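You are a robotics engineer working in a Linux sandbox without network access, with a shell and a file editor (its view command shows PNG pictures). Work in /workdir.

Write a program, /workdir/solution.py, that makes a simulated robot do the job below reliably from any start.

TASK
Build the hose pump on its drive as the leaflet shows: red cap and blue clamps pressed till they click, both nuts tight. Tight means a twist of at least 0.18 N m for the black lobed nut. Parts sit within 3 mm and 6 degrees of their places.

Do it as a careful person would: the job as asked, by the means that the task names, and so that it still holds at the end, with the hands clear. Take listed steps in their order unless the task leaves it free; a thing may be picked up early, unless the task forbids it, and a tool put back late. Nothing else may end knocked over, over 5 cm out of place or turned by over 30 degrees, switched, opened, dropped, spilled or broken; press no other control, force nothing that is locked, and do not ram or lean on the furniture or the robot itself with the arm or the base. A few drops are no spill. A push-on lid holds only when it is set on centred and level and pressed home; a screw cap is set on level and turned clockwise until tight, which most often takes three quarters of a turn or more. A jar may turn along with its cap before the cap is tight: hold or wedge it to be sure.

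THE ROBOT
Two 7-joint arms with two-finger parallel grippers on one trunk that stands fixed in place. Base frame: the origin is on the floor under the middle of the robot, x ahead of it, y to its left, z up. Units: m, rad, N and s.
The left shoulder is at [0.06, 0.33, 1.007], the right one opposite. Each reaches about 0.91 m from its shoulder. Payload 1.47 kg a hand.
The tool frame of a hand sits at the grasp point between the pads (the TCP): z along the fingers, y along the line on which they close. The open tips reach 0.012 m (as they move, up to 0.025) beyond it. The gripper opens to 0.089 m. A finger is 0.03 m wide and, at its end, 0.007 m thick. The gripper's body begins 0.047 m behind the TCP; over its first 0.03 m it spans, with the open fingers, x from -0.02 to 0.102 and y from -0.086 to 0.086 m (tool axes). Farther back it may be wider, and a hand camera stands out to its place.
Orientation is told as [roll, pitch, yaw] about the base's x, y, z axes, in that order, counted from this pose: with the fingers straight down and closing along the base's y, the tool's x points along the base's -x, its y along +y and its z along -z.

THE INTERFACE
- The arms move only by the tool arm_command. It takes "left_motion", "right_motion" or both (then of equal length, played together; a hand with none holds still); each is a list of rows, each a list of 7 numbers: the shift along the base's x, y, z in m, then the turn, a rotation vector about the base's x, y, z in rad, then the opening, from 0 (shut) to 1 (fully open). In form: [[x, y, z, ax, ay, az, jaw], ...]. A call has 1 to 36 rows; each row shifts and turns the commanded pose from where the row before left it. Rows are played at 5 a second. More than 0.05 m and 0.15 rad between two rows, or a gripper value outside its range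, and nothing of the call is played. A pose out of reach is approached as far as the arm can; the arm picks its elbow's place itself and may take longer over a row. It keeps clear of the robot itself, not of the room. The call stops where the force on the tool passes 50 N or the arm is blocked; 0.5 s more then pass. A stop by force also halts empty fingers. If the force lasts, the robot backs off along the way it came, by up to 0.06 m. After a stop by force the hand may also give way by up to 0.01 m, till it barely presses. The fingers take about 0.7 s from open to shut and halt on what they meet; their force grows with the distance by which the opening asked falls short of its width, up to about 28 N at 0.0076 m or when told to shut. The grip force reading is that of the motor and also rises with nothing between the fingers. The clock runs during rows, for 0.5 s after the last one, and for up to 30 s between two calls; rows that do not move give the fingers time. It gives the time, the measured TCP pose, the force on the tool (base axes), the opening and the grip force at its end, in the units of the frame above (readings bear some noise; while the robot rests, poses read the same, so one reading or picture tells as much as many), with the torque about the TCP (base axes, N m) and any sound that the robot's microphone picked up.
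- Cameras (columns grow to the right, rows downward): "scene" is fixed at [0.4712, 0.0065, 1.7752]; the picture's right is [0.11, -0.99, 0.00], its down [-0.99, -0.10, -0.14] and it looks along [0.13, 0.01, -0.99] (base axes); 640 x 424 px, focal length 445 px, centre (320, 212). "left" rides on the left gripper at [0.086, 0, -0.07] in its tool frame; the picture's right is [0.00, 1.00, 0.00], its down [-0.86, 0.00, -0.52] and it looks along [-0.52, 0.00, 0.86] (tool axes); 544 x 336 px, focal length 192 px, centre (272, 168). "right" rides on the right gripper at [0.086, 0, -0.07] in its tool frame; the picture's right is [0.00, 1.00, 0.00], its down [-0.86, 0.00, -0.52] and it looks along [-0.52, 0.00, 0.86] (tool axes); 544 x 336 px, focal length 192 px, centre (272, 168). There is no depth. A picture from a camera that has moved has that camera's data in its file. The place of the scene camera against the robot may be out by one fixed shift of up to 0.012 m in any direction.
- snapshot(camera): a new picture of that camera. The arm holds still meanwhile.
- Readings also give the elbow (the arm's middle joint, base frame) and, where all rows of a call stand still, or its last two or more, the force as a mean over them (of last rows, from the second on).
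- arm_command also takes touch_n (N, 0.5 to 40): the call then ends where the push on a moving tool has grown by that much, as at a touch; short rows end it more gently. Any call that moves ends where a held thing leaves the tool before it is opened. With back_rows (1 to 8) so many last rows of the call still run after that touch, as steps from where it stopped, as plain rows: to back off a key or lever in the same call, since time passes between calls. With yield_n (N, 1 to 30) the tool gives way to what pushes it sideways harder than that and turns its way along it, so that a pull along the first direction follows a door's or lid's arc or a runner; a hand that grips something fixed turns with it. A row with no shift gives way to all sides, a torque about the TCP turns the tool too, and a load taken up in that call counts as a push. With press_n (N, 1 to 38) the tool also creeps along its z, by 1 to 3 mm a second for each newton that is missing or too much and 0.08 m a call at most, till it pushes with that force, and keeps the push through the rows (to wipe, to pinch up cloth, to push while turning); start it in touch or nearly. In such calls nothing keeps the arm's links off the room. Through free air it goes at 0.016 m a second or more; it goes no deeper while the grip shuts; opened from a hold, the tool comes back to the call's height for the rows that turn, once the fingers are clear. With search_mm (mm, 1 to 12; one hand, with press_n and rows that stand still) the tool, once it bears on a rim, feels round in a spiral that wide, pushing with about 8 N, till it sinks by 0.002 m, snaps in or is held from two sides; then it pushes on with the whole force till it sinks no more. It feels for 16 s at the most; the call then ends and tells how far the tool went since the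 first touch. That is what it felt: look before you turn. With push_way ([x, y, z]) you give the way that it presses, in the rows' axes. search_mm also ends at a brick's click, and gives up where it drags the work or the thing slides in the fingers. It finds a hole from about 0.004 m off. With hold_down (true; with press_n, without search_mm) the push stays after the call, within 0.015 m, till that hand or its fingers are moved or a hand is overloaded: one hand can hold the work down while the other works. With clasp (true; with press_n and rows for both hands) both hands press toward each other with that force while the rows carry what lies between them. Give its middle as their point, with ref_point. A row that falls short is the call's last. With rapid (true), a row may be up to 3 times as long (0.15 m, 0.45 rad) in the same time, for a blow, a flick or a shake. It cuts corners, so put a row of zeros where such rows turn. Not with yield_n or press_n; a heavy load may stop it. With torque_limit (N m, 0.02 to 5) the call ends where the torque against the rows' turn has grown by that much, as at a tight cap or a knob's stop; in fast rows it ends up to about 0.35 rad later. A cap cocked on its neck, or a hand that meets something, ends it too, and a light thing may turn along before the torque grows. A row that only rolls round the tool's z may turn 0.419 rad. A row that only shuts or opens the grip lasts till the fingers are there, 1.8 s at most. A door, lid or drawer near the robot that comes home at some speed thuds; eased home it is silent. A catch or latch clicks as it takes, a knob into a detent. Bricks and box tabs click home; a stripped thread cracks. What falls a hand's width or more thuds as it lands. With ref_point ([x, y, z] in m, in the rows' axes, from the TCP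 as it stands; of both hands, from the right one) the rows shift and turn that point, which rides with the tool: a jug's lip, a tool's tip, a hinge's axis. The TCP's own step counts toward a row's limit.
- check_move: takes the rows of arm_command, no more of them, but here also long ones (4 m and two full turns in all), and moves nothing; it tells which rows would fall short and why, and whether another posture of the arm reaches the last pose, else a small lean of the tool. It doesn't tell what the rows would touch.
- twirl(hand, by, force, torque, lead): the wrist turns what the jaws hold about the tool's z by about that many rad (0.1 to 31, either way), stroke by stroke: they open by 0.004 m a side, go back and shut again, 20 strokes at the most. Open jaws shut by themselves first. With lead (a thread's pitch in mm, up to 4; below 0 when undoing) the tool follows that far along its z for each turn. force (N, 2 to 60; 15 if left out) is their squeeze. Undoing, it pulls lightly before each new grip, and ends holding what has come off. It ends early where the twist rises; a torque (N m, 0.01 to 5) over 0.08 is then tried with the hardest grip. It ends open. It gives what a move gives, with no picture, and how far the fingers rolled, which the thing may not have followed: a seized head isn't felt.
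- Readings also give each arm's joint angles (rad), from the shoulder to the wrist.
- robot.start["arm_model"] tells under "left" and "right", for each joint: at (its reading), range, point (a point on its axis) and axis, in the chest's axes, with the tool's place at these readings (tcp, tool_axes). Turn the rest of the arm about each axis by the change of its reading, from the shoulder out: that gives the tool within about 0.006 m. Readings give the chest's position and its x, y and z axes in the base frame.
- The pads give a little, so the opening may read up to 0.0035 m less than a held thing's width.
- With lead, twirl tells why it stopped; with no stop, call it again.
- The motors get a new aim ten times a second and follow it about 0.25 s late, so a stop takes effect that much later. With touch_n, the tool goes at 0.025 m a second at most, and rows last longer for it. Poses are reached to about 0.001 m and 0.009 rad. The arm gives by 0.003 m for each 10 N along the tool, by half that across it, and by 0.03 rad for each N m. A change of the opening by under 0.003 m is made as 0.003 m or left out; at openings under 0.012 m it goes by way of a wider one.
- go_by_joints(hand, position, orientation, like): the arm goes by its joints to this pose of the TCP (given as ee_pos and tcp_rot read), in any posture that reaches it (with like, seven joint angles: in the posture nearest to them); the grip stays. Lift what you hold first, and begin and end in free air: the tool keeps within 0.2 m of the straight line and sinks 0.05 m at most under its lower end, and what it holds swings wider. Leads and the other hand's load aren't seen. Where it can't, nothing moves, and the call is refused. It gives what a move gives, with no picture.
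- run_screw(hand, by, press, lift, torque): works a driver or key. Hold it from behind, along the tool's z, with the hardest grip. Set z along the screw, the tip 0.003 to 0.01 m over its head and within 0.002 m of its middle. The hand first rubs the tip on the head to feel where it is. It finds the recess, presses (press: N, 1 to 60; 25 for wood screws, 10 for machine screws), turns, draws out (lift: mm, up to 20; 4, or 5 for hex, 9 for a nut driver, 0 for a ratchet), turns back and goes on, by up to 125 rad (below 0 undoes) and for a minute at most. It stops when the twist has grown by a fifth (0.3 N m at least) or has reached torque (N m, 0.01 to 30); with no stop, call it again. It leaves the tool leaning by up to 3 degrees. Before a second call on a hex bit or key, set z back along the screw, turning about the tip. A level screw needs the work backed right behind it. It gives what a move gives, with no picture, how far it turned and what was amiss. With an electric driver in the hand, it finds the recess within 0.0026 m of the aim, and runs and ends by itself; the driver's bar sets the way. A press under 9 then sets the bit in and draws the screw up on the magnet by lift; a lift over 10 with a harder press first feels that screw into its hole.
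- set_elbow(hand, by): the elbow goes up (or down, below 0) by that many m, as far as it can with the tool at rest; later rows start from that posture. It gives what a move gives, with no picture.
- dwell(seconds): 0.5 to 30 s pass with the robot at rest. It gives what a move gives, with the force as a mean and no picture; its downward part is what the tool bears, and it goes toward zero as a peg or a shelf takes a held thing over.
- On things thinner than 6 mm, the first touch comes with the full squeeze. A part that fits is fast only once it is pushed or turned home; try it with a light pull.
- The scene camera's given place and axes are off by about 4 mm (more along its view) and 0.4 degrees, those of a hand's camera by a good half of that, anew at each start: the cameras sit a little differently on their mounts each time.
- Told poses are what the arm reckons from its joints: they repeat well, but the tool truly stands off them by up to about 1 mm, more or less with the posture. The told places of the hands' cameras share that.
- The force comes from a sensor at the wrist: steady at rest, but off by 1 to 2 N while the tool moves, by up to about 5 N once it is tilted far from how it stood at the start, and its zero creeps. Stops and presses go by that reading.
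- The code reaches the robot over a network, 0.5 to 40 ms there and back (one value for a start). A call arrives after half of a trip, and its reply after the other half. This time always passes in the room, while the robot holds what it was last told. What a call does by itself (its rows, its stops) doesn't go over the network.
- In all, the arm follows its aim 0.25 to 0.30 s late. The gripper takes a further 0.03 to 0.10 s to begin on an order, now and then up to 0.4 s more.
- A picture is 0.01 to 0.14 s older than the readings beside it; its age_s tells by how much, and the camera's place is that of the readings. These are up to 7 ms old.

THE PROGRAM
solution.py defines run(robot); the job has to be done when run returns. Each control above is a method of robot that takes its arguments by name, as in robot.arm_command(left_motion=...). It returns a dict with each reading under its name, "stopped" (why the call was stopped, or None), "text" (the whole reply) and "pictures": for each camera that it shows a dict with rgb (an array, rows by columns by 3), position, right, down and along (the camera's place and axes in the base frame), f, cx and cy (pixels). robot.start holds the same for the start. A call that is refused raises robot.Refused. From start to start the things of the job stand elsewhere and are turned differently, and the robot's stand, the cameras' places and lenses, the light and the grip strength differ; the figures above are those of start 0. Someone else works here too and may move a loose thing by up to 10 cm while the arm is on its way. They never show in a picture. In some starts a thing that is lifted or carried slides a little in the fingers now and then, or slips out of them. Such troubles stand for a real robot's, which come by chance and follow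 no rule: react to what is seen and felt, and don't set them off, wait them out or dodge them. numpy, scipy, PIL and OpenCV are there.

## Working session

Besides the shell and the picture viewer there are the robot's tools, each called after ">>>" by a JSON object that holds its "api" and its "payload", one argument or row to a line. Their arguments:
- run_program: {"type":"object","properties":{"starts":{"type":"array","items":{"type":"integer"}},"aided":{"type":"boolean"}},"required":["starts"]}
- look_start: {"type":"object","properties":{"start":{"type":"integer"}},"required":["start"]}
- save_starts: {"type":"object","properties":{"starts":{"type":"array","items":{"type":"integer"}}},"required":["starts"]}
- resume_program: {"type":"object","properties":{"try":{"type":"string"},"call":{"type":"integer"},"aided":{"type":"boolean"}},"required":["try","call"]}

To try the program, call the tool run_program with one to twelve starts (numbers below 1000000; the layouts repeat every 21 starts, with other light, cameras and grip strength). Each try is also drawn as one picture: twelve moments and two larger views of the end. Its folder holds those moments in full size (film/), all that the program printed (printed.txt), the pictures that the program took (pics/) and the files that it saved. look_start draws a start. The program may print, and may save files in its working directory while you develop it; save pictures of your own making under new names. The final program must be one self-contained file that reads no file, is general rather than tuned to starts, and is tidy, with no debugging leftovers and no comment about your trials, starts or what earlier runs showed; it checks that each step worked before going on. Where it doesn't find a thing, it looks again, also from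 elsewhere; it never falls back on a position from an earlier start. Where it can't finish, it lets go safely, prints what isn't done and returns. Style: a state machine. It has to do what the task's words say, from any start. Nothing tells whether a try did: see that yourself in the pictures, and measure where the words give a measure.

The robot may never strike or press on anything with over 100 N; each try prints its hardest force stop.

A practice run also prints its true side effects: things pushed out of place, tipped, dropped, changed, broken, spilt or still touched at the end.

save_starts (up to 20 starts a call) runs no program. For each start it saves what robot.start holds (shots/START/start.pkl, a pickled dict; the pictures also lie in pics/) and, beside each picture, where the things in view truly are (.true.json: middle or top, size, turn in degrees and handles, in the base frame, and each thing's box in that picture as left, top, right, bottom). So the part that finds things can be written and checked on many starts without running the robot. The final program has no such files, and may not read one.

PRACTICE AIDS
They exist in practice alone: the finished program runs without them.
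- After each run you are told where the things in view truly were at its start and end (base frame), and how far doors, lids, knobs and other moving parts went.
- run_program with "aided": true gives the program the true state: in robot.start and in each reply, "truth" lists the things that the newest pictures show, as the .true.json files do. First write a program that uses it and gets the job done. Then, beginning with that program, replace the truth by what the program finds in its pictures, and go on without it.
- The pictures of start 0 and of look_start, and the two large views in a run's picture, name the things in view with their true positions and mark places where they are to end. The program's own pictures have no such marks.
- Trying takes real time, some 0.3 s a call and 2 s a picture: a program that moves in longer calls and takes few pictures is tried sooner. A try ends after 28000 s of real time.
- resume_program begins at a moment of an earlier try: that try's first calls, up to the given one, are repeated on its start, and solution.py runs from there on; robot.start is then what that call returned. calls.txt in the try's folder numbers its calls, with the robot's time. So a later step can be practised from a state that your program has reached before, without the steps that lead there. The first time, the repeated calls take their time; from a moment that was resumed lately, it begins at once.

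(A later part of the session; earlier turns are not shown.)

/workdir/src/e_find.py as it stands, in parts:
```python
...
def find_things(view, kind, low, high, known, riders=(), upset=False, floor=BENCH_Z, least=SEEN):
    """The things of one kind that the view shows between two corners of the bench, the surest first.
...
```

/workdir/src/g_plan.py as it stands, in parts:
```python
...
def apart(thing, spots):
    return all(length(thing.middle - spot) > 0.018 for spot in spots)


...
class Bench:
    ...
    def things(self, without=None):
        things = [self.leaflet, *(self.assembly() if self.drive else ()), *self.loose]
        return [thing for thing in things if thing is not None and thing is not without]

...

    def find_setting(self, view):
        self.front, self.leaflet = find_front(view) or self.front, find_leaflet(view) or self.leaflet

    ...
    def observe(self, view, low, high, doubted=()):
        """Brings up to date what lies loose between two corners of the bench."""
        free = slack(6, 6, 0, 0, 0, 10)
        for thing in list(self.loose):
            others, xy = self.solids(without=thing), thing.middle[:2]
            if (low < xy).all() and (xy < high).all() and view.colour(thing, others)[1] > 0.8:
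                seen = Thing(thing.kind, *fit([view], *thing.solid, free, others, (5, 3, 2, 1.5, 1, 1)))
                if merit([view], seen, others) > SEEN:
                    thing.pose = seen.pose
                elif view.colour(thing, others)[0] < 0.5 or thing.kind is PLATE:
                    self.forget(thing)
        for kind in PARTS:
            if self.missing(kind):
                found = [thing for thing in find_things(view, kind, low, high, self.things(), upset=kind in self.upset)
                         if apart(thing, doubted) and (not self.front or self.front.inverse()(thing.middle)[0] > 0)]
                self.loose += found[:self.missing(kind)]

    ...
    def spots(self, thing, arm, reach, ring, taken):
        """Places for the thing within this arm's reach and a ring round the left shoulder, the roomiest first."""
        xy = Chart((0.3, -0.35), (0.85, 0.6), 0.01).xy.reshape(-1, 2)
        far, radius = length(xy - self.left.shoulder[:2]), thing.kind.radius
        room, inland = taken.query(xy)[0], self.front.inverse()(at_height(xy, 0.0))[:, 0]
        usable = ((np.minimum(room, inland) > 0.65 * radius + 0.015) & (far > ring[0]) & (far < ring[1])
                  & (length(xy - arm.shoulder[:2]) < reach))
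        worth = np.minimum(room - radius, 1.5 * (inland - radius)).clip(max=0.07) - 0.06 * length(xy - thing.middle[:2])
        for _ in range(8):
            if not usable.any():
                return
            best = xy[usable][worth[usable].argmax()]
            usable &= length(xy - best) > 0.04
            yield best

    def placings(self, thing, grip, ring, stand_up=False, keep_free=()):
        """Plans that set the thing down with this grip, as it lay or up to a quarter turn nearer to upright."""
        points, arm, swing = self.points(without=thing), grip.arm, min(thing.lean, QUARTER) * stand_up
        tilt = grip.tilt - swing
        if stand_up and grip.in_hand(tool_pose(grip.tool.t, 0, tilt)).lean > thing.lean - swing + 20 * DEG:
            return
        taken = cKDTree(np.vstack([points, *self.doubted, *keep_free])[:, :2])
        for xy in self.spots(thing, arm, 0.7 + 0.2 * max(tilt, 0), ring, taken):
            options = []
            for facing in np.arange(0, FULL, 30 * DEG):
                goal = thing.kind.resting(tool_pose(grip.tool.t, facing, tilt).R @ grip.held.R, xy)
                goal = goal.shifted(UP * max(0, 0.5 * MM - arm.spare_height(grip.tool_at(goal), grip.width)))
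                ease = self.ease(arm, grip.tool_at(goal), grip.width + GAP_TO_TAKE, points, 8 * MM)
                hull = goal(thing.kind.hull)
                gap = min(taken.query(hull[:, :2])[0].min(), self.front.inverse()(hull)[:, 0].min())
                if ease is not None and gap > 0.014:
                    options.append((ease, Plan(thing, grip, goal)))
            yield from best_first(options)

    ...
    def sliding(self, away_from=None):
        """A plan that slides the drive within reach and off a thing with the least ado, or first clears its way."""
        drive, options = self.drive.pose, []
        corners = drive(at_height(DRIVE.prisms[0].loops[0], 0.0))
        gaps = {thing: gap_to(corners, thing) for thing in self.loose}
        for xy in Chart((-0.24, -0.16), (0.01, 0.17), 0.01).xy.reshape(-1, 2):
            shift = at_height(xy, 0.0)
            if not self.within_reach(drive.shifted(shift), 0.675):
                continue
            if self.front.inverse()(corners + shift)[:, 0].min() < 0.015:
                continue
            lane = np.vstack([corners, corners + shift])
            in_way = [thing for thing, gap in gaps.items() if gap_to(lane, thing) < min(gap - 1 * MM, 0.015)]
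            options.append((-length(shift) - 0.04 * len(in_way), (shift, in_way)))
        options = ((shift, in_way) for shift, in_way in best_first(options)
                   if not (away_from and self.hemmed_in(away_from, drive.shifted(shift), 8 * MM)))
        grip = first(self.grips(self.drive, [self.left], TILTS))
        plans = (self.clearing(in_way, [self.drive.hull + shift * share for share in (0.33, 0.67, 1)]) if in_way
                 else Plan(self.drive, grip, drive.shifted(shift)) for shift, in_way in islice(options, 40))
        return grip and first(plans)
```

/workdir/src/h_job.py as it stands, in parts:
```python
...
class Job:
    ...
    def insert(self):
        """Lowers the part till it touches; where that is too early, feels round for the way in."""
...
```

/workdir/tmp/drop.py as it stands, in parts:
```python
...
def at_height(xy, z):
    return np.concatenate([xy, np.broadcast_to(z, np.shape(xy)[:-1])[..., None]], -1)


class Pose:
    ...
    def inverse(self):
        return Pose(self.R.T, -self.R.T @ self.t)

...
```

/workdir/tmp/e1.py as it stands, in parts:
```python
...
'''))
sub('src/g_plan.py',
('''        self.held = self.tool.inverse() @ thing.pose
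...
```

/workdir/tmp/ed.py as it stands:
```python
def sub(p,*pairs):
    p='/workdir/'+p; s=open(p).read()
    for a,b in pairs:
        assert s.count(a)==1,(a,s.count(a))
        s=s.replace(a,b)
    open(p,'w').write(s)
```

```bash
cd /workdir && cat src/f_arm.py
```

```text
# ---------------------------------------------------------------- the arms

class Setback(Exception):
    """Something did not go as planned."""


JAW = 0.089
TRAVEL_Z = 0.885
CARRY_HEIGHT, CARRY_ROOM, CARRY_STEP = 0.02, 0.012, 0.02
UPPER_ARM, FOREARM, WRIST_OFFSET, HAND_LENGTH = 0.2977, 0.3512, 0.076, 0.2468
FOREARM_RADIUS = 0.11
GENTLE = 4 * MM
PRESSES = [10, 18, 25, 31, 36, 38, 38]
NOTCH = 12 * MM
MAX_STRETCH = 0.641
MAX_TWIST = 2.7
PARK_AZIMUTH = 70 * DEG
PARK_JOINTS = [-PARK_AZIMUTH, -0.26, 0, 2.19, 0, 1.21, 0]
HAND_CAMERA = Pose(Rotation.from_matrix(np.array([[0, 1, 0], [-0.856, 0, -0.517], [-0.517, 0, 0.856]]).T).as_matrix(),
                   (0.086, 0, -0.07))


def tip_reach(opening):
    """How far the fingertips stand out beyond the TCP; they swing on links."""
    return (math.sqrt(55 ** 2 - (opening / MM / 2 - 9) ** 2) - 30) * MM


@lru_cache(maxsize=None)
def hand_blocks(opening_mm):
    """The hand as blocks (x, y and z ranges in the tool frame): fingers, linkage, palm, body, plug, camera."""
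    gap, tip = opening_mm / 2, tip_reach(opening_mm * MM) / MM
    one_side = [((-15.5, 15.5), (gap, gap + 7), (tip - 42, tip)),
                ((-9, 9), (gap + 7, gap + 13), (tip - 42, tip - 14)),
                ((-19, 19), (gap, gap + 19), (-47, tip - 40)),
                ((-12, 12), (gap + 19, 0.8 * gap + 54), (-77, tip - 52))]
    blocks = [block for x, y, z in one_side for block in ((x, y, z), (x, (-y[1], -y[0]), z))]
    return np.array(blocks + [((-22, 22), (-53, 53), (-77, -45)), ((-38, 38), (-58, 58), (-290, -77)),
                              ((-64, -38), (-20, 20), (-130, -88)), ((22, 103), (-22, 22), (-105, -47))])


@lru_cache(maxsize=None)
def hand_screens(opening_mm):
    """The parts of the hand that its own camera sees."""
    return [Prism(box(x[1] - x[0] + 2, y[1] - y[0] + 2, x.mean(), y.mean()), z[0], z[1])
            for x, y, z in hand_blocks(opening_mm)[:-3]]


def tool_pose(position, facing, tilt=0.0):
    """The fingers down with the camera toward a bearing, then tilted so that the camera rises."""
    x = math.cos(tilt) * heading(facing) + math.sin(tilt) * UP
    y = heading(facing - QUARTER)
    return Pose(np.array([x, y, np.cross(x, y)]).T, position)


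def facing_of(tool):
    return bearing(tool.R[:, 1]) + QUARTER


def spun(tool, angle):
    return tool.turned(tool.R[:, 2] * angle)


def tilted_less(tool, angle):
    return tool.turned(-tool.R[:, 1] * np.clip(math.asin(tool.R[2, 0]), 0, angle))


def eased(count):
    """Shares of a move done after each row; the fastest row covers no more than one part in count."""
    speeds = np.array([0.3, 0.7, *[1.0] * max(count - 2, 0), 0.7, 0.3] if count > 1 else [0.6, 0.4])
    return np.cumsum(speeds) / speeds.sum()


class Arm:
    def __init__(self, robot, name):
        self.robot, self.name = robot, name
        self.side = 1 if name == "left" else -1
        self.shoulder = np.add(robot.start["chest position"], robot.start["arm_model"][name]["point"][0])
        self.mount, self.calibrated = Pose(), False
        self.opening, self.load, self.parked = JAW, None, False
        self.clicked = self.popped = False
        self.note(robot.start)

    # what the arm can reach

    def azimuth(self, tool):
        return bearing(tool.t - self.shoulder)

    def twist(self, tool):
        return wrap(facing_of(tool) - self.azimuth(tool))

    def posture(self, tool):
        """With the elbow up: the distance from shoulder to wrist, the wrist's bend and roll, wrist and elbow."""
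        axis = tool.R[:, 2]
        flange, elbow = tool.t - HAND_LENGTH * axis, self.shoulder
        for _ in range(2):
            side = unit(elbow - flange - axis * (axis @ (elbow - flange)))
            wrist = flange + WRIST_OFFSET * side
            span = length(wrist - self.shoulder)
            way = (wrist - self.shoulder) / span
            along = min((span ** 2 + UPPER_ARM ** 2 - FOREARM ** 2) / (2 * span), UPPER_ARM)
            elbow = self.shoulder + along * way + math.sqrt(UPPER_ARM ** 2 - along ** 2) * unit(UP - way * way[2])
        bend = math.atan2((elbow - wrist) @ side, (wrist - elbow) @ axis)
        return span, bend, math.atan2(side @ tool.R[:, 1], -side @ tool.R[:, 0]), wrist, elbow

    def reaches(self, tool, strain=0):
        """Whether the arm gets there; with a strain of 1 it may use up the margin that plans leave."""
        span, bend, roll, _, _ = self.posture(tool)
        return (span < MAX_STRETCH + strain * 4 * MM and bend > 0.45 - strain * 0.05
                and max(abs(roll), abs(self.twist(tool))) < MAX_TWIST + strain * 0.08)

    def pulled_in(self, tool):
        for _ in range(4):
            tool = tool.shifted(-heading(self.azimuth(tool)) * max(0, self.posture(tool)[0] - MAX_STRETCH + 2 * MM))
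        return tool

    def room(self, tool, opening, points):
        """The least distance from hand and forearm to these points."""
        if not len(points):
            return math.inf
        blocks = hand_blocks(round(opening / MM)) * MM
        local = tool.inverse()(points)
        local = local[(np.abs(local[:, :2]) < 0.13).all(1), None]
        gaps = length(np.maximum(np.maximum(blocks[:, :, 0] - local, local - blocks[:, :, 1]), 0))
        _, _, _, wrist, elbow = self.posture(tool)
        forearm = [point for point in np.linspace(wrist, elbow, 6) if point[2] < 0.99]
        return min([gaps.min(initial=0.03)] + [length(points - point).min() - FOREARM_RADIUS for point in forearm])

    @staticmethod
    def spare_height(tool, opening):
        """How much lower the hand could be without coming too near the bench; the fingertips may come nearest."""
        blocks = hand_blocks(round(opening / MM)) * MM
        lowest = tool.t[2] + (blocks * tool.R[2, :, None]).min(2).sum(1) - BENCH_Z
        return min(lowest[:2].min() - 0.5 * MM, lowest[2:].min() - 6 * MM)

    def height_over(self, tool, points):
        """The TCP's height at which the hand and its load, turned as in this pose, pass over the points."""
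        load = self.load.held(self.load.kind.hull)
        blocks = np.vstack([hand_blocks(round(self.width / MM)) * MM, [np.stack([load.min(0), load.max(0)], 1)]])
        local, up = tool.inverse()(points)[:, None], np.where(np.abs(tool.R[2]) < 1e-9, 1e-9, tool.R[2])
        a, b = (local - blocks[:, :, 0] + CARRY_ROOM) / up, (local - blocks[:, :, 1] - CARRY_ROOM) / up
        enter, leave = np.minimum(a, b).max(2), np.maximum(a, b).min(2)
        return tool.t[2] + leave[enter < leave].max(initial=BENCH_Z + CARRY_HEIGHT - tool(load)[:, 2].min())

    # moving

    def note(self, reply):
        """Keeps the readings of a reply."""
        def read(name):
            return reply[f"{self.name}_{name}"]
        self.pose = Pose(Rotation.from_euler("xyz", read("tcp_rot")).as_matrix() @ np.diag([-1, 1, -1]), read("ee_pos"))
        self.width, self.joints, self.elbow = read("width"), np.array(read("joint angles")), read("elbow")
        self.clicked |= any(sound in str(reply.get("heard")) for sound in ("snap", "click"))
        self.popped |= "pop" in str(reply.get("heard"))
        return reply

    def play(self, rows, **options):
        """Plays rows of shift and turn. Tells whether a stop that was asked for ended them."""
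        self.parked = False
        rows = [[*map(float, row), float(self.opening / JAW)] for row in rows]
        for start in range(0, len(rows), 36):
            reply = self.note(self.robot.arm_command(**{f"{self.name}_motion": rows[start:start + 36]}, **options))
            if self.load and self.width < self.load.width - 5 * MM:
                self.release(8 * MM)
                raise Setback("the part slipped out of the fingers")
            if reply["stopped"] and options:
                return True
            if reply["stopped"] or "out of reach" in reply["text"]:
                raise Setback(f"the {self.name} arm was stopped: {reply['stopped'] or 'out of reach'}")
        return False

    def between(self, start, goal, step):
        """Poses along a straight line, turning the way that keeps the wrist within its range."""
        swing = self.twist(goal) + self.azimuth(goal) - self.twist(start) - self.azimuth(start)
        rest = start.turn_to(goal.turned(-UP * swing))
        count = math.ceil(max(length(goal.t - start.t) / step, (abs(swing) + length(rest)) / 0.14))
        return [start.turned(rest * share).turned(UP * swing * share).shifted((goal.t - start.t) * share)
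                for share in eased(count)]

    def follow(self, poses):
        self.play([np.append(b.t - a.t, a.turn_to(b)) for a, b in zip(poses, poses[1:])] + [np.zeros(6)])

    def move(self, *goals, step=0.045):
        poses = [self.pose]
        for goal in goals:
            if goal is goals[-1] or length(goal.t - poses[-1].t) > 5 * MM or length(poses[-1].turn_to(goal)) > 0.05:
                poses += self.between(poses[-1], goal, step)
        self.follow(poses)

    def spin(self, angle):
        """Rolls about the tool's own axis."""
        shares = np.diff(eased(math.ceil(abs(angle) / 0.4)), prepend=0)
        self.play([np.append(np.zeros(3), self.pose.R[:, 2] * angle * share) for share in shares] + [np.zeros(6)])

    def lower(self, legs, touch):
        """Goes straight down in legs of (distance, step). Tells whether a touch ended it."""
        rows = []
        for distance, step in legs:
            count = math.ceil(distance / step)
            rows += [np.append(-UP * distance / count, np.zeros(3)) for _ in range(count)]
        return bool(rows) and self.play(rows, touch_n=touch)

    def feel_in(self):
        """Lets a part that bears on a rim feel round for its way in."""
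        self.play([np.zeros(6)] * 5, press_n=12, search_mm=3)

    def held_fast(self):
        """Whether the load stays down under a light pull."""
        before = self.pose.t[2]
        return self.play([np.append(UP * MM, np.zeros(3))] * 6, touch_n=4) and self.pose.t[2] < before + 3 * MM

    def press_home(self, part, R):
        """Presses on a part with the fingertips, harder and harder, and eases off. Tells whether it clicked."""
        over = Pose(R, at_height(part.middle[:2], part.hull[:, 2].max() + 0.036))
        height = max(self.pose.t[2], over.t[2])
        self.move(*(Pose(pose.R, at_height(pose.t[:2], height)) for pose in (self.pose, over)), over, step=GENTLE)
        self.set_jaws(NOTCH if np.ptp(part.hull @ R[:, 1]) > 20 * MM else 0)
        if self.lower([(0.016, 1.5 * MM)], touch=3):
            for force in PRESSES:
                if not self.clicked:
                    self.play([np.zeros(6)] * 8, press_n=force, yield_n=1.5)
            self.play([np.zeros(6)] * 4, press_n=1, yield_n=1)
        return self.clicked

    def raise_elbow(self):
        """With the hand tilted, a low elbow would bring the forearm down on things."""
        short = self.posture(self.pose)[-1][2] - self.elbow[2]
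        if short > 0.015 and self.pose.lean < HALF - 25 * DEG:
            self.note(self.robot.set_elbow(hand=self.name, by=float(short)))

    def overhead(self, tool):
        """The same pose at a height where the hand and its load pass over everything."""
        lowest = tool.t[2] - 0.03
        if self.load:
            lowest = min(lowest, self.load.in_hand(tool).hull[:, 2].min())
        return self.pulled_in(tool.shifted(UP * max(0, TRAVEL_Z - lowest)))

    def travel(self, goal):
        """Up, across with the fingers down, and down to the goal."""
        def ways_up(tool):
            raised = self.overhead(tool)
            return [raised, self.overhead(tool_pose(raised.t, facing_of(tool)))]
        way = [*ways_up(self.pose), *ways_up(goal)[::-1]]
        if goal.lean < HALF - 25 * DEG:
            self.move(*way)
            self.raise_elbow()
            way = []
        self.move(*way, goal)

    def low_line(self, goal, points, relief):
        """Poses to the goal, just over what stands between and tilted less by the relief, if the arm reaches them."""
        stops = [self.pulled_in(tilted_less(pose, relief)) for pose in (self.pose, goal) if relief]
        line = [self.pose]
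        for stop in (*stops, goal):
            line += self.between(line[-1], stop, CARRY_STEP)
        needs, rows = np.array([self.height_over(pose, points) for pose in line]), np.arange(len(line))
        needs[[0, -1]] = np.maximum(needs[[0, -1]], (self.pose.t[2], goal.t[2]))
        heights = (needs - CARRY_STEP * np.maximum(np.abs(rows[:, None] - rows) - 1, 0)).max(1)
        line = [Pose(pose.R, at_height(pose.t[:2], z)) for pose, z in zip(line, heights)]
        return line if all(self.reaches(pose, strain=1) for pose in line) else None

    def carry(self, goal, points):
        """Takes the load to the goal as low as it can, so that it cannot fall far."""
        line = first(self.low_line(goal, points, relief * DEG) for relief in range(0, 61, 10))
        if line:
            self.follow([self.pose, *self.between(self.pose, line[0], CARRY_STEP), *line[1:],
                         *self.between(line[-1], goal, CARRY_STEP)])
        else:
            self.travel(goal)

    def twirl(self, by, torque):
        """Screws on what is between the fingers, or undoes it. Tells how far they rolled, and why they stopped."""
        reply = self.note(self.robot.twirl(hand=self.name, by=float(np.clip(by, -31, 31)), force=15, torque=torque,
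                                           lead=math.copysign(1.0, by)))
        self.opening = self.width
        return abs(reply["fingers rolled"]), reply["stopped"]

    def set_jaws(self, opening):
        self.opening = min(opening, JAW)
        self.play([np.zeros(6)] * 2)

    def release(self, extra):
        self.load = None
        self.set_jaws(self.width + extra)

    def take_again(self, grip):
        self.load = grip
        self.set_jaws(0)

    def park(self):
        """Goes to the robot's side, out of the cameras' way, and takes the posture with the elbow up."""
        if self.parked:
            return
        azimuth = self.side * PARK_AZIMUTH
        goal = tool_pose(self.shoulder + 0.4 * heading(azimuth), azimuth)
        if self.pose.t[2] < 0.99:
            self.travel(goal)
        if np.abs(self.joints - PARK_JOINTS).max() > 0.35:
            self.note(self.robot.go_by_joints(hand=self.name, position=goal.t.tolist(),
                                              orientation=[0, 0, wrap(azimuth + HALF)], like=PARK_JOINTS))
        self.parked = True

    def look(self):
        picture = self.robot.snapshot(camera=self.name)["pictures"][self.name]
        screens = [(hand_screens(round(self.width / MM)), self.pose)]
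        if self.load:
            screens.append(self.load.in_hand(self.pose).solid)
        return View(picture, self.pose @ HAND_CAMERA, self.mount, screens)

    def own_view(self, view):
        """The same picture in the tool's frame, to see what the fingers hold."""
        return View(view.picture, HAND_CAMERA, self.mount, [(view.screens[0][0], Pose())])
```

```bash
cd /workdir && cat src/e_find.py tmp/x3.py tmp/x1.py tmp/build.py
```

```text
# ---------------------------------------------------------------- finding things on the bench

SEEN, SEEN_ON_PUMP = 0.38, 0.55
WORK_LOW, WORK_HIGH = np.array([0.3, -0.6]), np.array([1.0, 0.8])


class Chart:
    """A square grid over a part of the bench, or of another level face; columns run along x and rows along y."""

    def __init__(self, low, high, cell, floor=BENCH_Z):
        self.cell, self.floor = cell, floor
        self.xy = np.stack(np.meshgrid(*(np.arange(a, b, cell) for a, b in zip(low, high))), -1)

    def edge_field(self, view, z):
        """Where the grid at this height lies in the view, and the doubled direction of the edges there."""
        uv = view.project(at_height(self.xy, z))
        image = cv2.GaussianBlur(lookup(view.rgb.astype(np.float32), uv), (0, 0), 0.8)
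        gx, gy = cv2.Scharr(image, -1, 1, 0) / 32, cv2.Scharr(image, -1, 0, 1) / 32
        scale = view.inside(uv) / ((gx * gx + gy * gy).sum(2) + (3 * view.grain) ** 2)
        return uv, np.float32((gx * gx - gy * gy).sum(2) * scale), np.float32((2 * gx * gy).sum(2) * scale)

    def mean_over(self, image, xy, weights):
        """For each cell, the weighted mean of the image over these offsets from it."""
        cells = np.round(xy / self.cell).astype(int)
        half = np.abs(cells).max()
        kernel = np.zeros((2 * half + 1,) * 2, np.float32)
        np.add.at(kernel, (cells[:, 1] + half, cells[:, 0] + half), weights / len(cells))
        return cv2.filter2D(image, -1, kernel, borderType=cv2.BORDER_CONSTANT)


def peaks(view, chart, kind, height, outline, ways, inner, yaws, count):
    """Level poses at which an outline shows at this height, with the kind's colour inside; the likeliest first."""
    uv, straight, slanted = chart.edge_field(view, chart.floor + height)
    colour = np.float32(view.likeness(kind, uv) * view.inside(uv))
    best, best_yaw = np.zeros_like(colour), np.zeros_like(colour)
    for yaw in yaws:
        spin = turn(UP * yaw)[:2, :2].T
        doubled = 2 * (np.arctan2(ways[:, 1], ways[:, 0]) + yaw + QUARTER)
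        edges = (chart.mean_over(straight, outline @ spin, np.cos(doubled))
                 + chart.mean_over(slanted, outline @ spin, np.sin(doubled)))
        score = edges * chart.mean_over(colour, inner @ spin, 1.0)
        best_yaw[score > best] = yaw
        best = np.maximum(best, score)
    for _ in range(count):
        peak = np.unravel_index(best.argmax(), best.shape)
        if best[peak] < 0.12:
            return
        yield Pose.level(*chart.xy[peak], chart.floor, best_yaw[peak])
        cv2.circle(best, peak[::-1], round(min(1.2 * length(outline).max(), 30 * MM) / chart.cell), 0, -1)


def best_fit(views, kind, guesses, hiders=lambda pose: (), spreads=(2, 1.5, 1)):
    """The thing on the bench, from whichever guess leads to the best agreement of its edges."""
    free = slack(5, 5, 0, 0, 0, 10)
    tries = [fit(views, kind.prisms, guess, free, hiders(guess), spreads) for guess in guesses]
    best = max(tries, key=lambda tried: tried[1])[0]
    return Thing(kind, *fit(views, kind.prisms, best, free, hiders(best), (1.5, 1, 1)))


def evidence(views, thing, others):
    """How much speaks for a thing's pose: edges that show count for it, edges that do not count against it."""
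    found = (Edges(view, *thing.solid, others) for view in views)
    return sum((edges.match(thing.pose, 1)[3] - SEEN * edges.weights).sum() for edges in found if len(edges.points))


def merit(views, thing, others):
    """A thing's score, raised where its colour is seen."""
    return thing.score * (0.7 + np.mean([view.colour(thing, others)[0] for view in views]))


def lines_across(view, kind, span, near, far, count):
    """Straight edges of this length that run across the robot's front with the kind's colour behind them."""
    line = np.stack([np.zeros(100), np.linspace(-span / 2, span / 2, 100)], 1)
    return peaks(view, Chart((near, -0.5), (far, 0.8), 3 * MM), kind, 0.0, line, np.tile(Y[:2], (100, 1)),
                 line + (0.012, 0), np.arange(-30 * DEG, 30 * DEG, 0.008 / span), count)


def find_front(view):
    """A pose on the bench's front edge, with its x pointing into the bench."""
    return next(lines_across(view, BENCH, 0.9, 0.25, 0.7, 1), None)


def find_leaflet(view):
    """The leaflet, by its foot line and then by its whole outline."""
    guesses = [line @ Pose(t=Y * aside * MM) @ Y_UP
               for line in lines_across(view, LEAFLET, 0.42, 0.65, 1.15, 50) for aside in range(-24, 25, 8)]
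    return best_fit([view], LEAFLET, guesses) if guesses else None


def rated(view, thing, others):
    """The thing, with its score lowered where its colour, or the bench round it, is not seen."""
    colour, share = view.colour(thing, others)
    round_it = at_height(thing.middle[:2] + circle(thing.kind.radius + 7 * MM), BENCH_Z)
    round_it = round_it[view.shows(round_it, [thing.solid, *others])]
    setting = view.likeness(BENCH, view.project(round_it)[None]).mean() if len(round_it) else 0
    thing.score *= colour * min(1, 3 * share) * (1 if thing.on_pump else min(1, 1.3 * setting))
    return thing


def guesses_at(kind, spot):
    """The poses that a thing found at this spot may have."""
    yaws = [0, HALF] if kind.period == FULL else np.arange(0, kind.period + 1e-6, 10 * DEG)
    return [spot.turned(UP * yaw) for yaw in yaws]


def lies_at(kind, xy, floor):
    """The poses in which a thing that topples may have come to rest at this spot after a fall."""
    return [kind.resting(turn(UP * yaw) @ lie, xy, floor) for lie in (np.eye(3), *kind.falls) if kind.falls
            for yaw in np.arange(0, FULL if abs(lie[2, 2]) < 0.9 else kind.period + 1e-6, 20 * DEG)]


def find_things(view, kind, low, high, known, riders=(), upset=False, floor=BENCH_Z, least=SEEN):
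    """The things of one kind that the view shows between two corners of the bench, the surest first.

    riders: solids that stand on such a thing, in its own frame.
    upset: whether such a thing may have fallen over.
    floor: the height of what it lies on.
    least: the score that it must have.
    """
    def hiders(pose):
        return [thing.solid for thing in known] + [(prisms, pose @ place) for prisms, place in riders]

    face = kind.prisms[0]
    loops = [loop for prism in kind.prisms if abs(prism.z1 - face.z1) < 10 * MM for loop in prism.loops]
    outlines = [along_outline(loop, 2 * MM) for loop in loops if np.ptp(loop, axis=0).max() > 10 * MM]
    outline, ways = (np.vstack(column) for column in zip(*outlines))
    chart = Chart(low, high, 3 * MM if kind.large else 2 * MM, floor)
    steps = math.ceil(FULL * length(outline).max() / (2.5 * chart.cell)) if kind.period == FULL else 1
    spots = peaks(view, chart, kind, face.z1, outline, ways, face.marrow[:, :2],
                  np.arange(steps) * FULL / steps, 3 * kind.count + 3)
    guesses = (guesses_at(kind, spot) + (lies_at(kind, spot.t[:2], floor) if upset else []) for spot in spots)
    things = [best_fit([view], kind, poses, hiders) for poses in guesses]
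    things = [rated(view, thing, hiders(thing.pose)) for thing in things]
    found = []
    for thing in sorted(things, key=lambda thing: -thing.score):
        behind = thing.face + 0.2 * unit(thing.face - view.pose.t)
        taken = [other.solid for other in (*known, *found) if other.kind is kind]
        overlap = hidden(at_height(thing.face[:, :2], floor), thing.middle + UP, [other.solid for other in known])
        distinct = view.shows(behind, taken).sum() > 0.7 * view.shows(behind).sum() and overlap.mean() < 0.3
        if thing.score > least and distinct:
            found.append(thing)
    return found


TK={'pump drive':DRIVE,'cream pump track':TRACK,'black pump rotor':ROTOR,'orange roller':ROLLER,'silver rotor plate':PLATE,'clear pump cover':COVER,'red rotor cap':CAP,'blue tube clamp':CLAMP,'black lobed nut':NUT}
def true_of(rob,thing):
    c=[t for t in (rob.truth or []) if TK.get(t['name']) is thing.kind]
    h=thing.hull; m=(h.min(0)+h.max(0))/2
    if not c: return None,None
    t=min(c,key=lambda t:length(np.array(t['centre'])-m)); return np.array(t['centre'])-m,t
def tstr(rob,thing,R=np.eye(3)):
    d,t=true_of(rob,thing)
    return '' if d is None else f"TRUE{np.round(d@R*1000,1)} tilt {t['tilt']}"
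_ld=Job.locate_drive
def ld(self,views):
    b=self.bench; p=b.drive.pose; _ld(self,views); d=b.drive
    if length(p.t-d.pose.t)>1*MM or d.score<0.6: print('      drive',show(d.pose),f'{d.score:.2f} moved',delta(p,d.pose),tstr(self.robot,d))
Job.locate_drive=ld
_rf=Job.refine
def rf(self,arm,views,thing):
    c=arm.calibrated; p=thing.pose; r=_rf(self,arm,views,thing)
    if thing.kind is not DRIVE: print('      refine',show(thing.pose),f'{thing.score:.2f}',tstr(self.robot,thing))
    if arm.calibrated and not c: print('      mount',delta(Pose(),arm.mount))
    return r
Job.refine=rf
_ch=Job.check_hold
def ch(self,view):
    g=self.plan.grip; h=g.held; c=g.kind.middle
    before=tstr(self.robot,g.in_hand(g.arm.pose),g.arm.pose.R)
    _ch(self,view); m=length(g.held(g.kind.hull)-h(g.kind.hull)).max()
    print('      hold','SLID' if m>2*MM else '',(g.held(c)-h(c))*1000,h.turn_to(g.held)/DEG,before)
Job.check_hold=ch
_ss=Job.seen_seated; _max=max
def max(*a,**k):
    global LAST
    m=_max(*a,**k)
    if isinstance(m,Thing): LAST=m.pose,m.score
    return m
def ss(self):
    r=_ss(self); pose,support=LAST
    print('      seated',r,delta(self.seat,pose),f'{support:.2f} height {self.height()*1000:.1f}',tstr(self.robot,Thing(self.step.kind,self.seat)))
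    return r
Job.seen_seated=ss
_tr=Arm.travel
def tr(self,goal):
    if self.load: print('      HIGH PATH')
    return _tr(self,goal)
Arm.travel=tr
_pl=Arm.play
def pl(self,rows,**o):
    r=_pl(self,rows,**o); j=self.robot.job
    if o and j.dev_state=='insert': print('      off seat',delta(j.plan.grip.tool_at(j.seat),self.pose))
    return r
Arm.play=pl
_ob=Bench.observe
def ob(self,view,low,high,doubted=()):
    was={t:t.pose for t in self.loose}; _ob(self,view,low,high,doubted)
    out=[f'lost {t.kind.name}{show(p)}' for t,p in was.items() if t not in self.loose]+[f'new {t.kind.name}{show(t.pose)}{t.score:.2f}' for t in self.loose if t not in was and was]+[f'moved {t.kind.name}{delta(was[t],t.pose)}' for t in self.loose if t in was and length(was[t].t-t.pose.t)>8*MM]
    if out or self.missing(*PARTS): print('      observe',*out,'missing',[k.name for k in PARTS if self.missing(k)])
Bench.observe=ob
_rc=Job.recover
def rc(self):
    r=_rc(self)
    for t in self.robot.truth or []:
        if t['name'] in TK and t['tilt'] not in (0,90): print('      truth',t['name'],t['centre'],t['tilt'])
    return r
rc.__name__='recover'; Job.recover=rc
_nh=Job.note_hold
def nh(self):
    g=self.plan.grip; h=g.held; c=g.kind.middle; _nh(self); a=g.arm
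    print('      noted',(g.seen(c)-h(c))*1000,h.turn_to(g.seen)/DEG,f'elbow short {(a.posture(a.pose)[-1][2]-a.elbow[2])*1000:.0f}',a.joints if g.tilt>0.4 else '')
Job.note_hold=nh
_ld2=Job.locate_drive
def ld2(self,views):
    _ld2(self,views); b=self.bench
    if self.step and self.step.on_rotor and len(views)==4: print('      rotor',delta(b.square_rotor(),b.built[STEPS[0]]))
Job.locate_drive=ld2
_hf=Arm.held_fast
def hf(self):
    j=self.robot.job; h=j.height(); r=_hf(self); print(f'      caught {r} height {h*1000:.1f} -> {j.height()*1000:.1f}'); return r
Arm.held_fast=hf
_sj=Arm.set_jaws
def sj(self,opening):
    _sj(self,opening); j=self.robot.job
    if j.dev_state=='grasp' and opening==0 and abs(self.width-j.plan.grip.width)>3*MM:
        self.robot.snapshot(camera='scene'); print(f'      MISSED width {self.width*1000:.1f}',tstr(self.robot,j.plan.thing))
Arm.set_jaws=sj
_sp=Bench.search_pump
def sp(self,views,kind):
    n=len(self.loose); _sp(self,views,kind); rob=self.left.robot
    print('      on pump',kind.name,[(np.round(self.drive.pose.inverse()(t.middle)*1000),round(t.lean/DEG),round(merit(views,t,self.solids(without=t)),2),tstr(rob,t)) for t in self.loose[n:]])
Bench.search_pump=sp
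_ph=Arm.press_home
def ph(self,part,R):
    r=_ph(self,part,R); print('      pressed',r,f'opening {self.width*1000:.1f}',tstr(self.robot,part)); return r
Arm.press_home=ph
_ll=Arm.low_line
def ll(self,goal,points,relief):
    r=_ll(self,goal,points,relief)
    if r and relief: print('      RELIEF',round(relief/DEG))
    return r
Arm.low_line=ll

# practice only: lets go of some parts over the pump, to exercise the search on the pump
import random
DROPS={}
def drop_plan(job):
    if not DROPS:
        rng=random.Random(int(job.robot.start['left_ee_pos'][0]*1e4)+int(job.robot.start['right_ee_pos'][1]*1e4))
        for i in rng.sample(range(13),3): DROPS[i]=rng.choice('AAB')+str(rng.randrange(0,50))
        DROPS[-1]=None; print('DROPS',DROPS)
    return DROPS.get(STEPS.index(job.step))
def let_go(job,how):
    arm=job.left; kind=job.step.kind; DROPS[STEPS.index(job.step)]=None
    arm.release(8*MM); job.robot.dwell(seconds=2); arm.look()
    print('      fell',kind.name,how,[(np.round(job.bench.drive.pose.inverse()(t['centre'])*1000),t['tilt']) for t in job.robot.truth or [] if TK.get(t['name']) is kind])
    raise Setback(f'let go {kind.name} {how}')
_ins=Job.insert
def ins(self):
    how=drop_plan(self)
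    if how and how[0]=='A': let_go(self,how)
    return _ins(self)
ins.__name__='insert'; Job.insert=ins
_ch3=Job.check_hold
def ch3(self,view):
    _ch3(self,view)
    how=self.dev_state=='align' and drop_plan(self)
    if how and how[0]=='B':
        arm=self.left; way=unit(at_height((self.plan.thing.middle-arm.pose.t)[:2],0.0))
        arm.move(arm.pose.shifted(way*int(how[1:])*MM*(0.2 if self.step.kind.large else 1)))
        let_go(self,how)
Job.check_hold=ch3
TK={'pump drive':DRIVE,'cream pump track':TRACK,'black pump rotor':ROTOR,'orange roller':ROLLER,'silver rotor plate':PLATE,'clear pump cover':COVER,'red rotor cap':CAP,'blue tube clamp':CLAMP,'black lobed nut':NUT}
def true_of(rob,thing):
    c=[t for t in (rob.truth or []) if TK.get(t['name']) is thing.kind]
    h=thing.hull; m=(h.min(0)+h.max(0))/2
    if not c: return None,None
    t=min(c,key=lambda t:length(np.array(t['centre'])-m)); return np.array(t['centre'])-m,t
def tstr(rob,thing,R=np.eye(3)):
    d,t=true_of(rob,thing)
    return '' if d is None else f"TRUE{np.round(d@R*1000,1)} tilt {t['tilt']}"
_ld=Job.locate_drive
def ld(self,views):
    b=self.bench; p=b.drive.pose; _ld(self,views); d=b.drive
    if length(p.t-d.pose.t)>1*MM or d.score<0.6: print('      drive',show(d.pose),f'{d.score:.2f} moved',delta(p,d.pose),tstr(self.robot,d))
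Job.locate_drive=ld
_rf=Job.refine
def rf(self,arm,views,thing):
    c=arm.calibrated; p=thing.pose; r=_rf(self,arm,views,thing)
    if thing.kind is not DRIVE: print('      refine',show(thing.pose),f'{thing.score:.2f}',tstr(self.robot,thing))
    if arm.calibrated and not c: print('      mount',delta(Pose(),arm.mount))
    return r
Job.refine=rf
_ch=Job.check_hold
def ch(self,view):
    g=self.plan.grip; h=g.held; c=g.kind.middle
    before=tstr(self.robot,g.in_hand(g.arm.pose),g.arm.pose.R)
    _ch(self,view); m=length(g.held(g.kind.hull)-h(g.kind.hull)).max()
    print('      hold','SLID' if m>2*MM else '',(g.held(c)-h(c))*1000,h.turn_to(g.held)/DEG,before)
Job.check_hold=ch
_ss=Job.seen_seated; _max=max
def max(*a,**k):
    global LAST
    m=_max(*a,**k)
    if isinstance(m,Thing): LAST=m.pose,m.score
    return m
def ss(self):
    r=_ss(self); pose,support=LAST
    print('      seated',r,delta(self.seat,pose),f'{support:.2f} height {self.height()*1000:.1f}',tstr(self.robot,Thing(self.step.kind,self.seat)))
    return r
Job.seen_seated=ss
_tr=Arm.travel
def tr(self,goal):
    if self.load: print('      HIGH PATH')
    return _tr(self,goal)
Arm.travel=tr
_pl=Arm.play
def pl(self,rows,**o):
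    r=_pl(self,rows,**o); j=self.robot.job
    if o and j.dev_state=='insert': print('      off seat',delta(j.plan.grip.tool_at(j.seat),self.pose))
    return r
Arm.play=pl
_ob=Bench.observe
def ob(self,view,low,high,doubted=()):
    was={t:t.pose for t in self.loose}; _ob(self,view,low,high,doubted)
    out=[f'lost {t.kind.name}{show(p)}' for t,p in was.items() if t not in self.loose]+[f'new {t.kind.name}{show(t.pose)}{t.score:.2f}' for t in self.loose if t not in was and was]+[f'moved {t.kind.name}{delta(was[t],t.pose)}' for t in self.loose if t in was and length(was[t].t-t.pose.t)>8*MM]
    if out or self.missing(*PARTS): print('      observe',*out,'missing',[k.name for k in PARTS if self.missing(k)])
Bench.observe=ob
_rc=Job.recover
def rc(self):
    r=_rc(self)
    for t in self.robot.truth or []:
        if t['name'] in TK and t['tilt'] not in (0,90): print('      truth',t['name'],t['centre'],t['tilt'])
    return r
rc.__name__='recover'; Job.recover=rc
_nh=Job.note_hold
def nh(self):
    g=self.plan.grip; h=g.held; c=g.kind.middle; _nh(self); a=g.arm
    print('      noted',(g.seen(c)-h(c))*1000,h.turn_to(g.seen)/DEG,f'elbow short {(a.posture(a.pose)[-1][2]-a.elbow[2])*1000:.0f}',a.joints if g.tilt>0.4 else '')
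Job.note_hold=nh
_ld2=Job.locate_drive
def ld2(self,views):
    _ld2(self,views); b=self.bench
    if self.step and self.step.on_rotor and len(views)==4: print('      rotor',delta(b.square_rotor(),b.built[STEPS[0]]))
Job.locate_drive=ld2
_hf=Arm.held_fast
def hf(self):
    j=self.robot.job; h=j.height(); r=_hf(self); print(f'      caught {r} height {h*1000:.1f} -> {j.height()*1000:.1f}'); return r
Arm.held_fast=hf
_sj=Arm.set_jaws
def sj(self,opening):
    _sj(self,opening); j=self.robot.job
    if j.dev_state=='grasp' and opening==0 and abs(self.width-j.plan.grip.width)>3*MM:
        self.robot.snapshot(camera='scene'); print(f'      MISSED width {self.width*1000:.1f}',tstr(self.robot,j.plan.thing))
Arm.set_jaws=sj
_sp=Bench.search_pump
def sp(self,views,kind):
    n=len(self.loose); _sp(self,views,kind); rob=self.left.robot
    print('      on pump',kind.name,[(np.round(self.drive.pose.inverse()(t.middle)*1000),round(t.lean/DEG),round(merit(views,t,self.solids(without=t)),2),tstr(rob,t)) for t in self.loose[n:]])
Bench.search_pump=sp
_ph=Arm.press_home
def ph(self,part,R):
    r=_ph(self,part,R); print('      pressed',r,f'opening {self.width*1000:.1f}',tstr(self.robot,part)); return r
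Arm.press_home=ph
_ll=Arm.low_line
def ll(self,goal,points,relief):
    r=_ll(self,goal,points,relief)
    if r and relief: print('      RELIEF',round(relief/DEG))
    return r
Arm.low_line=ll
import sys, glob, pickle, base64, zlib, re, argparse
ap=argparse.ArgumentParser(); ap.add_argument('--final',action='store_true'); ap.add_argument('--resume',nargs=2); ap.add_argument('--stop',default='False'); ap.add_argument('--verbose',action='store_true'); ap.add_argument('--extra'); ap.add_argument('--out',default='/workdir/solution.py')
a=ap.parse_args()
src=''.join(open(f).read() for f in sorted(glob.glob('/workdir/src/[a-z]_*.py')))
if not a.final:
    job=src[src.index('class Job'):]
    names=set(re.findall(r'self\.(\w+)\b(?!\()',job))&set(re.findall(r'    def (\w+)\(self\)',job))-{'step','seat'}
    head=f"\nSTATE_NAMES={sorted(names)}\nVERBOSE={a.verbose}\nSTOP=lambda job,name: {a.stop}\n"
    if a.resume:
        rs=(a.resume[0]+':*').split(':'); d=glob.glob(f'/workdir/runs/{int(rs[0]):03d}_start{rs[1]}')[0]; n,name,b=pickle.load(open(d+'/check.pkl','rb'))[int(a.resume[1])]
        head+=f"RESUME_CALL={n}\nRESUME_STATE={name!r}\nRESUME={base64.b64encode(zlib.compress(b))!r}\n"; print('try',d.split('/')[-1],'call',n,name)
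    else: head+="RESUME_CALL=0\nRESUME=None\n"
    src+=head+open('/workdir/tmp/dev_tail.py').read().replace('\nEXTRA\n','\n'+(open(a.extra).read() if a.extra else '')+'\n')
compile(src,'solution.py','exec'); open(a.out,'w').write(src); print(len(src.split('\n')),'lines')
```

```bash
cd /workdir && python - <<'E'
import sys; sys.path.insert(0,'tmp')
from ed import sub
sub('src/g_plan.py',
("""                found = [thing for thing in find_things(view, kind, low, high, self.things(), upset=kind in self.upset)
                         if apart(thing, doubted) and (not self.front or self.front.inverse()(thing.middle)[0] > 0)]
""","""                found = [thing for thing in find_things(view, kind, low, high, self.things(), upset=kind in self.upset)
                         if apart(thing, doubted) and (not self.front or self.inland(thing.middle) > 0.01)]
"""),
("""    def find_setting(self, view):
""","""    def inland(self, points):
        \"\"\"How far points lie behind the bench's front edge.\"\"\"
        return self.front.inverse()(points)[..., 0]

    def find_setting(self, view):
"""),
("self.front.inverse()(at_height(xy, 0.0))[:, 0]","self.inland(at_height(xy, 0.0))"),
("self.front.inverse()(hull)[:, 0].min())","self.inland(hull).min())"),
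("self.front.inverse()(corners + shift)[:, 0].min() < 0.015","self.inland(corners + shift).min() < 0.015"))
E
grep -n "inland" src/g_plan.py; cat tmp/mc.py; cat tmp/dev_tail.py; cat tmp/log.sh
```

```text
149:    def inland(self, points):
187:                         if apart(thing, doubted) and (not self.front or self.inland(thing.middle) > 0.01)]
285:        room, inland = taken.query(xy)[0], self.inland(at_height(xy, 0.0))
286:        usable = ((np.minimum(room, inland) > 0.65 * radius + 0.015) & (far > ring[0]) & (far < ring[1])
288:        worth = np.minimum(room - radius, 1.5 * (inland - radius)).clip(max=0.07) - 0.06 * length(xy - thing.middle[:2])
310:                gap = min(taken.query(hull[:, :2])[0].min(), self.inland(hull).min())
380:            if self.inland(corners + shift).min() < 0.015:
exec(open('/workdir/tmp/pl.py').read())
def jitter(B,rng):
    for t in B.loose+[B.drive]: t.pose=t.pose.shifted(np.r_[rng.normal(0,.003,2),0]).turned(UP*rng.normal(0,1.5*DEG))
    B.front=B.front.shifted(X*rng.normal(0,.005))
def scatter(B,rng):
    B.drive.pose=B.drive.pose.shifted(np.r_[rng.uniform(0,.02),rng.normal(0,.03),0]).turned(UP*rng.uniform(0,FULL))
    placed=[B.drive,B.leaflet]
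    for t in sorted(B.loose,key=lambda t:-t.kind.radius):
        tree=cKDTree(np.vstack([p.hull for p in placed])[:,:2])
        for _ in range(5000):
            xy=rng.uniform((.4,-.36),(.92,.52))
            if min(length(xy-a.shoulder[:2]) for a in B.arms)>.84: continue
            t.pose=t.kind.resting(turn(UP*rng.uniform(0,FULL)),xy)
            if B.front.inverse()(t.hull)[:,0].min()>.02 and tree.query(t.hull[:,:2])[0].min()>GAP and tree.query(xy)[0]>t.kind.radius*.7+GAP: break
        placed.append(t)
GAP=.025
def make(mode,k):
    rng=np.random.default_rng(k); B=bench_of(k%20); (jitter if mode=='j' else scatter)(B,rng); return B
if __name__=='__main__':
    mode=sys.argv[1]; bad=0; ks=range(int(sys.argv[2]),int(sys.argv[3]))
    for k in ks:
        r=simulate(make(mode,k))
        if 'FAIL' in r or 'LOOP' in r: bad+=1; print(mode,k,k%20,r[:260],flush=True)
    print(mode,'bad',bad,'of',len(ks))

# ================================================================ development tail
import re, pickle, io, base64, sys, time, traceback, zlib
np.set_printoptions(precision=2, suppress=True, linewidth=200)
G = globals()
KINDS = {k.name: k for k in (DRIVE, LEAFLET, BENCH) + PARTS}
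class Rob:
    def __init__(s, robot, n=0):
        s.r, s.n, s.start, s.Refused, s.t, s.truth, s.job = robot, n, robot.start, robot.Refused, 0, robot.start.get('truth'), None
    def __getattr__(s, name):
        f = getattr(s.r, name)
        def call(**kw):
            s.n += 1
            r = f(**kw)
            s.t = r.get('time', s.t)
            if r.get('truth'): s.truth = r['truth']
            opts = {k: v for k, v in kw.items() if not k.endswith('_motion')}
            hand = 'right' if 'right_motion' in kw or kw.get('hand') == 'right' else 'left'
            if name == 'snapshot':
                for c, p in r['pictures'].items(): p['call'] = s.n
            extra = [l for l in r['text'].split('\n') if l and not any(l.startswith(k) for k in ('left_', 'right_', 'time', 'chest', 'left joints', 'right joints'))]
            if name != 'snapshot' and (VERBOSE or opts or r['stopped']):
                rows = kw.get(hand + '_motion')
                print(f"   [{s.n}] {s.t:.0f}s {hand[0]} {name if rows is None else len(rows)} {opts if name!='go_by_joints' else ''} p={np.array(r[hand+'_ee_pos'])*1000} F={np.array(r[hand+'_contact_force'])} Tz={r[hand+'_ft_torque'][2]:.2f} w={r[hand+'_width']*1000:.1f}", re.sub(r'stopped in row (\d+) \(\w+ hand\): the force on the tool changed.*', r'TOUCH \1', ' | '.join(extra))[:420])
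            return r
        return call
class Pk(pickle.Pickler):
    def persistent_id(s, o):
        if isinstance(o, Kind): return ('kind', o.name)
        if isinstance(o, Step): return ('step', STEPS.index(o))
        if isinstance(o, Rob): return ('robot',)
        if isinstance(o, Prism): return ('prism', [l / MM for l in o.loops], o.z0 / MM, o.z1 / MM)
        if isinstance(o, type) and G.get(o.__name__) is o and o.__module__ == Pose.__module__: return ('class', o.__name__)
    def reducer_override(s, o):
        if isinstance(o, View):
            return (dict, ([('is_view', 1), ('call', o.picture.get('call')), ('cam', {k: v for k, v in o.picture.items() if k != 'rgb'}), ('told', o.told), ('mount', o.mount), ('screens', o.screens)],))
        return NotImplemented
class Un(pickle.Unpickler):
    def persistent_load(s, p):
        if p[0] == 'prism': return Prism(p[1][0], p[2], p[3], [h[::-1] for h in p[1][1:]])
        return {'kind': lambda: KINDS[p[1]], 'step': lambda: STEPS[p[1]], 'robot': lambda: s.robot, 'class': lambda: G[p[1]]}[p[0]]()
def dumps(o):
    b = io.BytesIO(); Pk(b).dump(o); return b.getvalue()
def loads(b, robot=None):
    u = Un(io.BytesIO(b)); u.robot = robot; return u.load()
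def show(p): return f"({p.t[0]*1000:.1f} {p.t[1]*1000:.1f} {p.t[2]*1000:.1f} y{p.yaw/DEG:.1f})"
def delta(a, b): return f"[{(b.t-a.t)*1000} {a.turn_to(b)/DEG}]"
RECORD = []
_look = Arm.look
def look(self):
    v = _look(self); job = self.robot.job
    RECORD.append(dumps(dict(view=v, arm=self.name, tool=self.pose, width=self.width, load=self.load and (self.load.kind, self.load.held), state=job.dev_state, step=job.step, things=job.bench.things(), thing=job.plan and job.plan.thing)))
    return v
Arm.look = look
STATES = [n for n in STATE_NAMES]
def wrap_state(name):
    f = getattr(Job, name)
    def g(self, *a):
        rob = self.robot; rob.job = self; self.dev_state = name
        CHECK.append((rob.n, name, dumps(self)))
        p = self.plan
        info = f"{p.thing.kind.name} {show(p.thing.pose)} {p.grip.arm.name} tilt {p.grip.tilt/DEG:.0f} twist {p.grip.arm.twist(p.grip.tool)/DEG:.0f} -> {'seat' if p.seat is not None else show(p.goal)}" if p and name == 'approach' else ''
        if name not in ('choose',): print(f"#{len(CHECK)-1} call {rob.n} t={rob.t:.0f} {name} {info}", flush=True)
        if STOP(self, name): raise SystemExit
        return f(self, *a)
    g.__name__ = name
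    setattr(Job, name, g)
CHECK = []
for _n in STATES: wrap_state(_n)
EXTRA
def run(robot):
    rob = Rob(robot, RESUME_CALL); t0 = time.time(); out = sys.stdout; sys.stdout = open('log.txt', 'w')
    try:
        if RESUME:
            job = loads(zlib.decompress(base64.b64decode(RESUME)), rob); job.left.note(robot.start) if 'left_ee_pos' in robot.start else None
            rob.job = job
            job.run(getattr(job, RESUME_STATE))
        else:
            job = Job(rob); job.run(job.survey)
    except SystemExit:
        pass
    except Exception:
        traceback.print_exc(file=sys.stdout)
    sys.stdout.close(); sys.stdout = out; text = open('log.txt').read().split('\n')
    print(' / '.join(l[:70] for l in text if l.startswith(('Setback', 'Not done')) or 'Error' in l)[:500])
    print('calls', rob.n, 'sim', rob.t, 'real', round(time.time() - t0))
    pickle.dump(CHECK, open('check.pkl', 'wb')); pickle.dump(RECORD, open('record.pkl', 'wb'))
#!/bin/bash
# log.sh RUN START [from] [to] : condensed log
sed -e 's/stops so far: [0-9]*, the hardest at [0-9]* N//' -e 's/; the commanded pose.*//' -e "s/'hand': 'left', //" -e 's/np.float64//' $(ls runs/$(printf %03d $1)_start$2/{log,printed}.txt 2>/dev/null | head -1) | grep -v go_by_joints | cut -c1-200 | sed -n "${3:-1},${4:-\$}p"
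```

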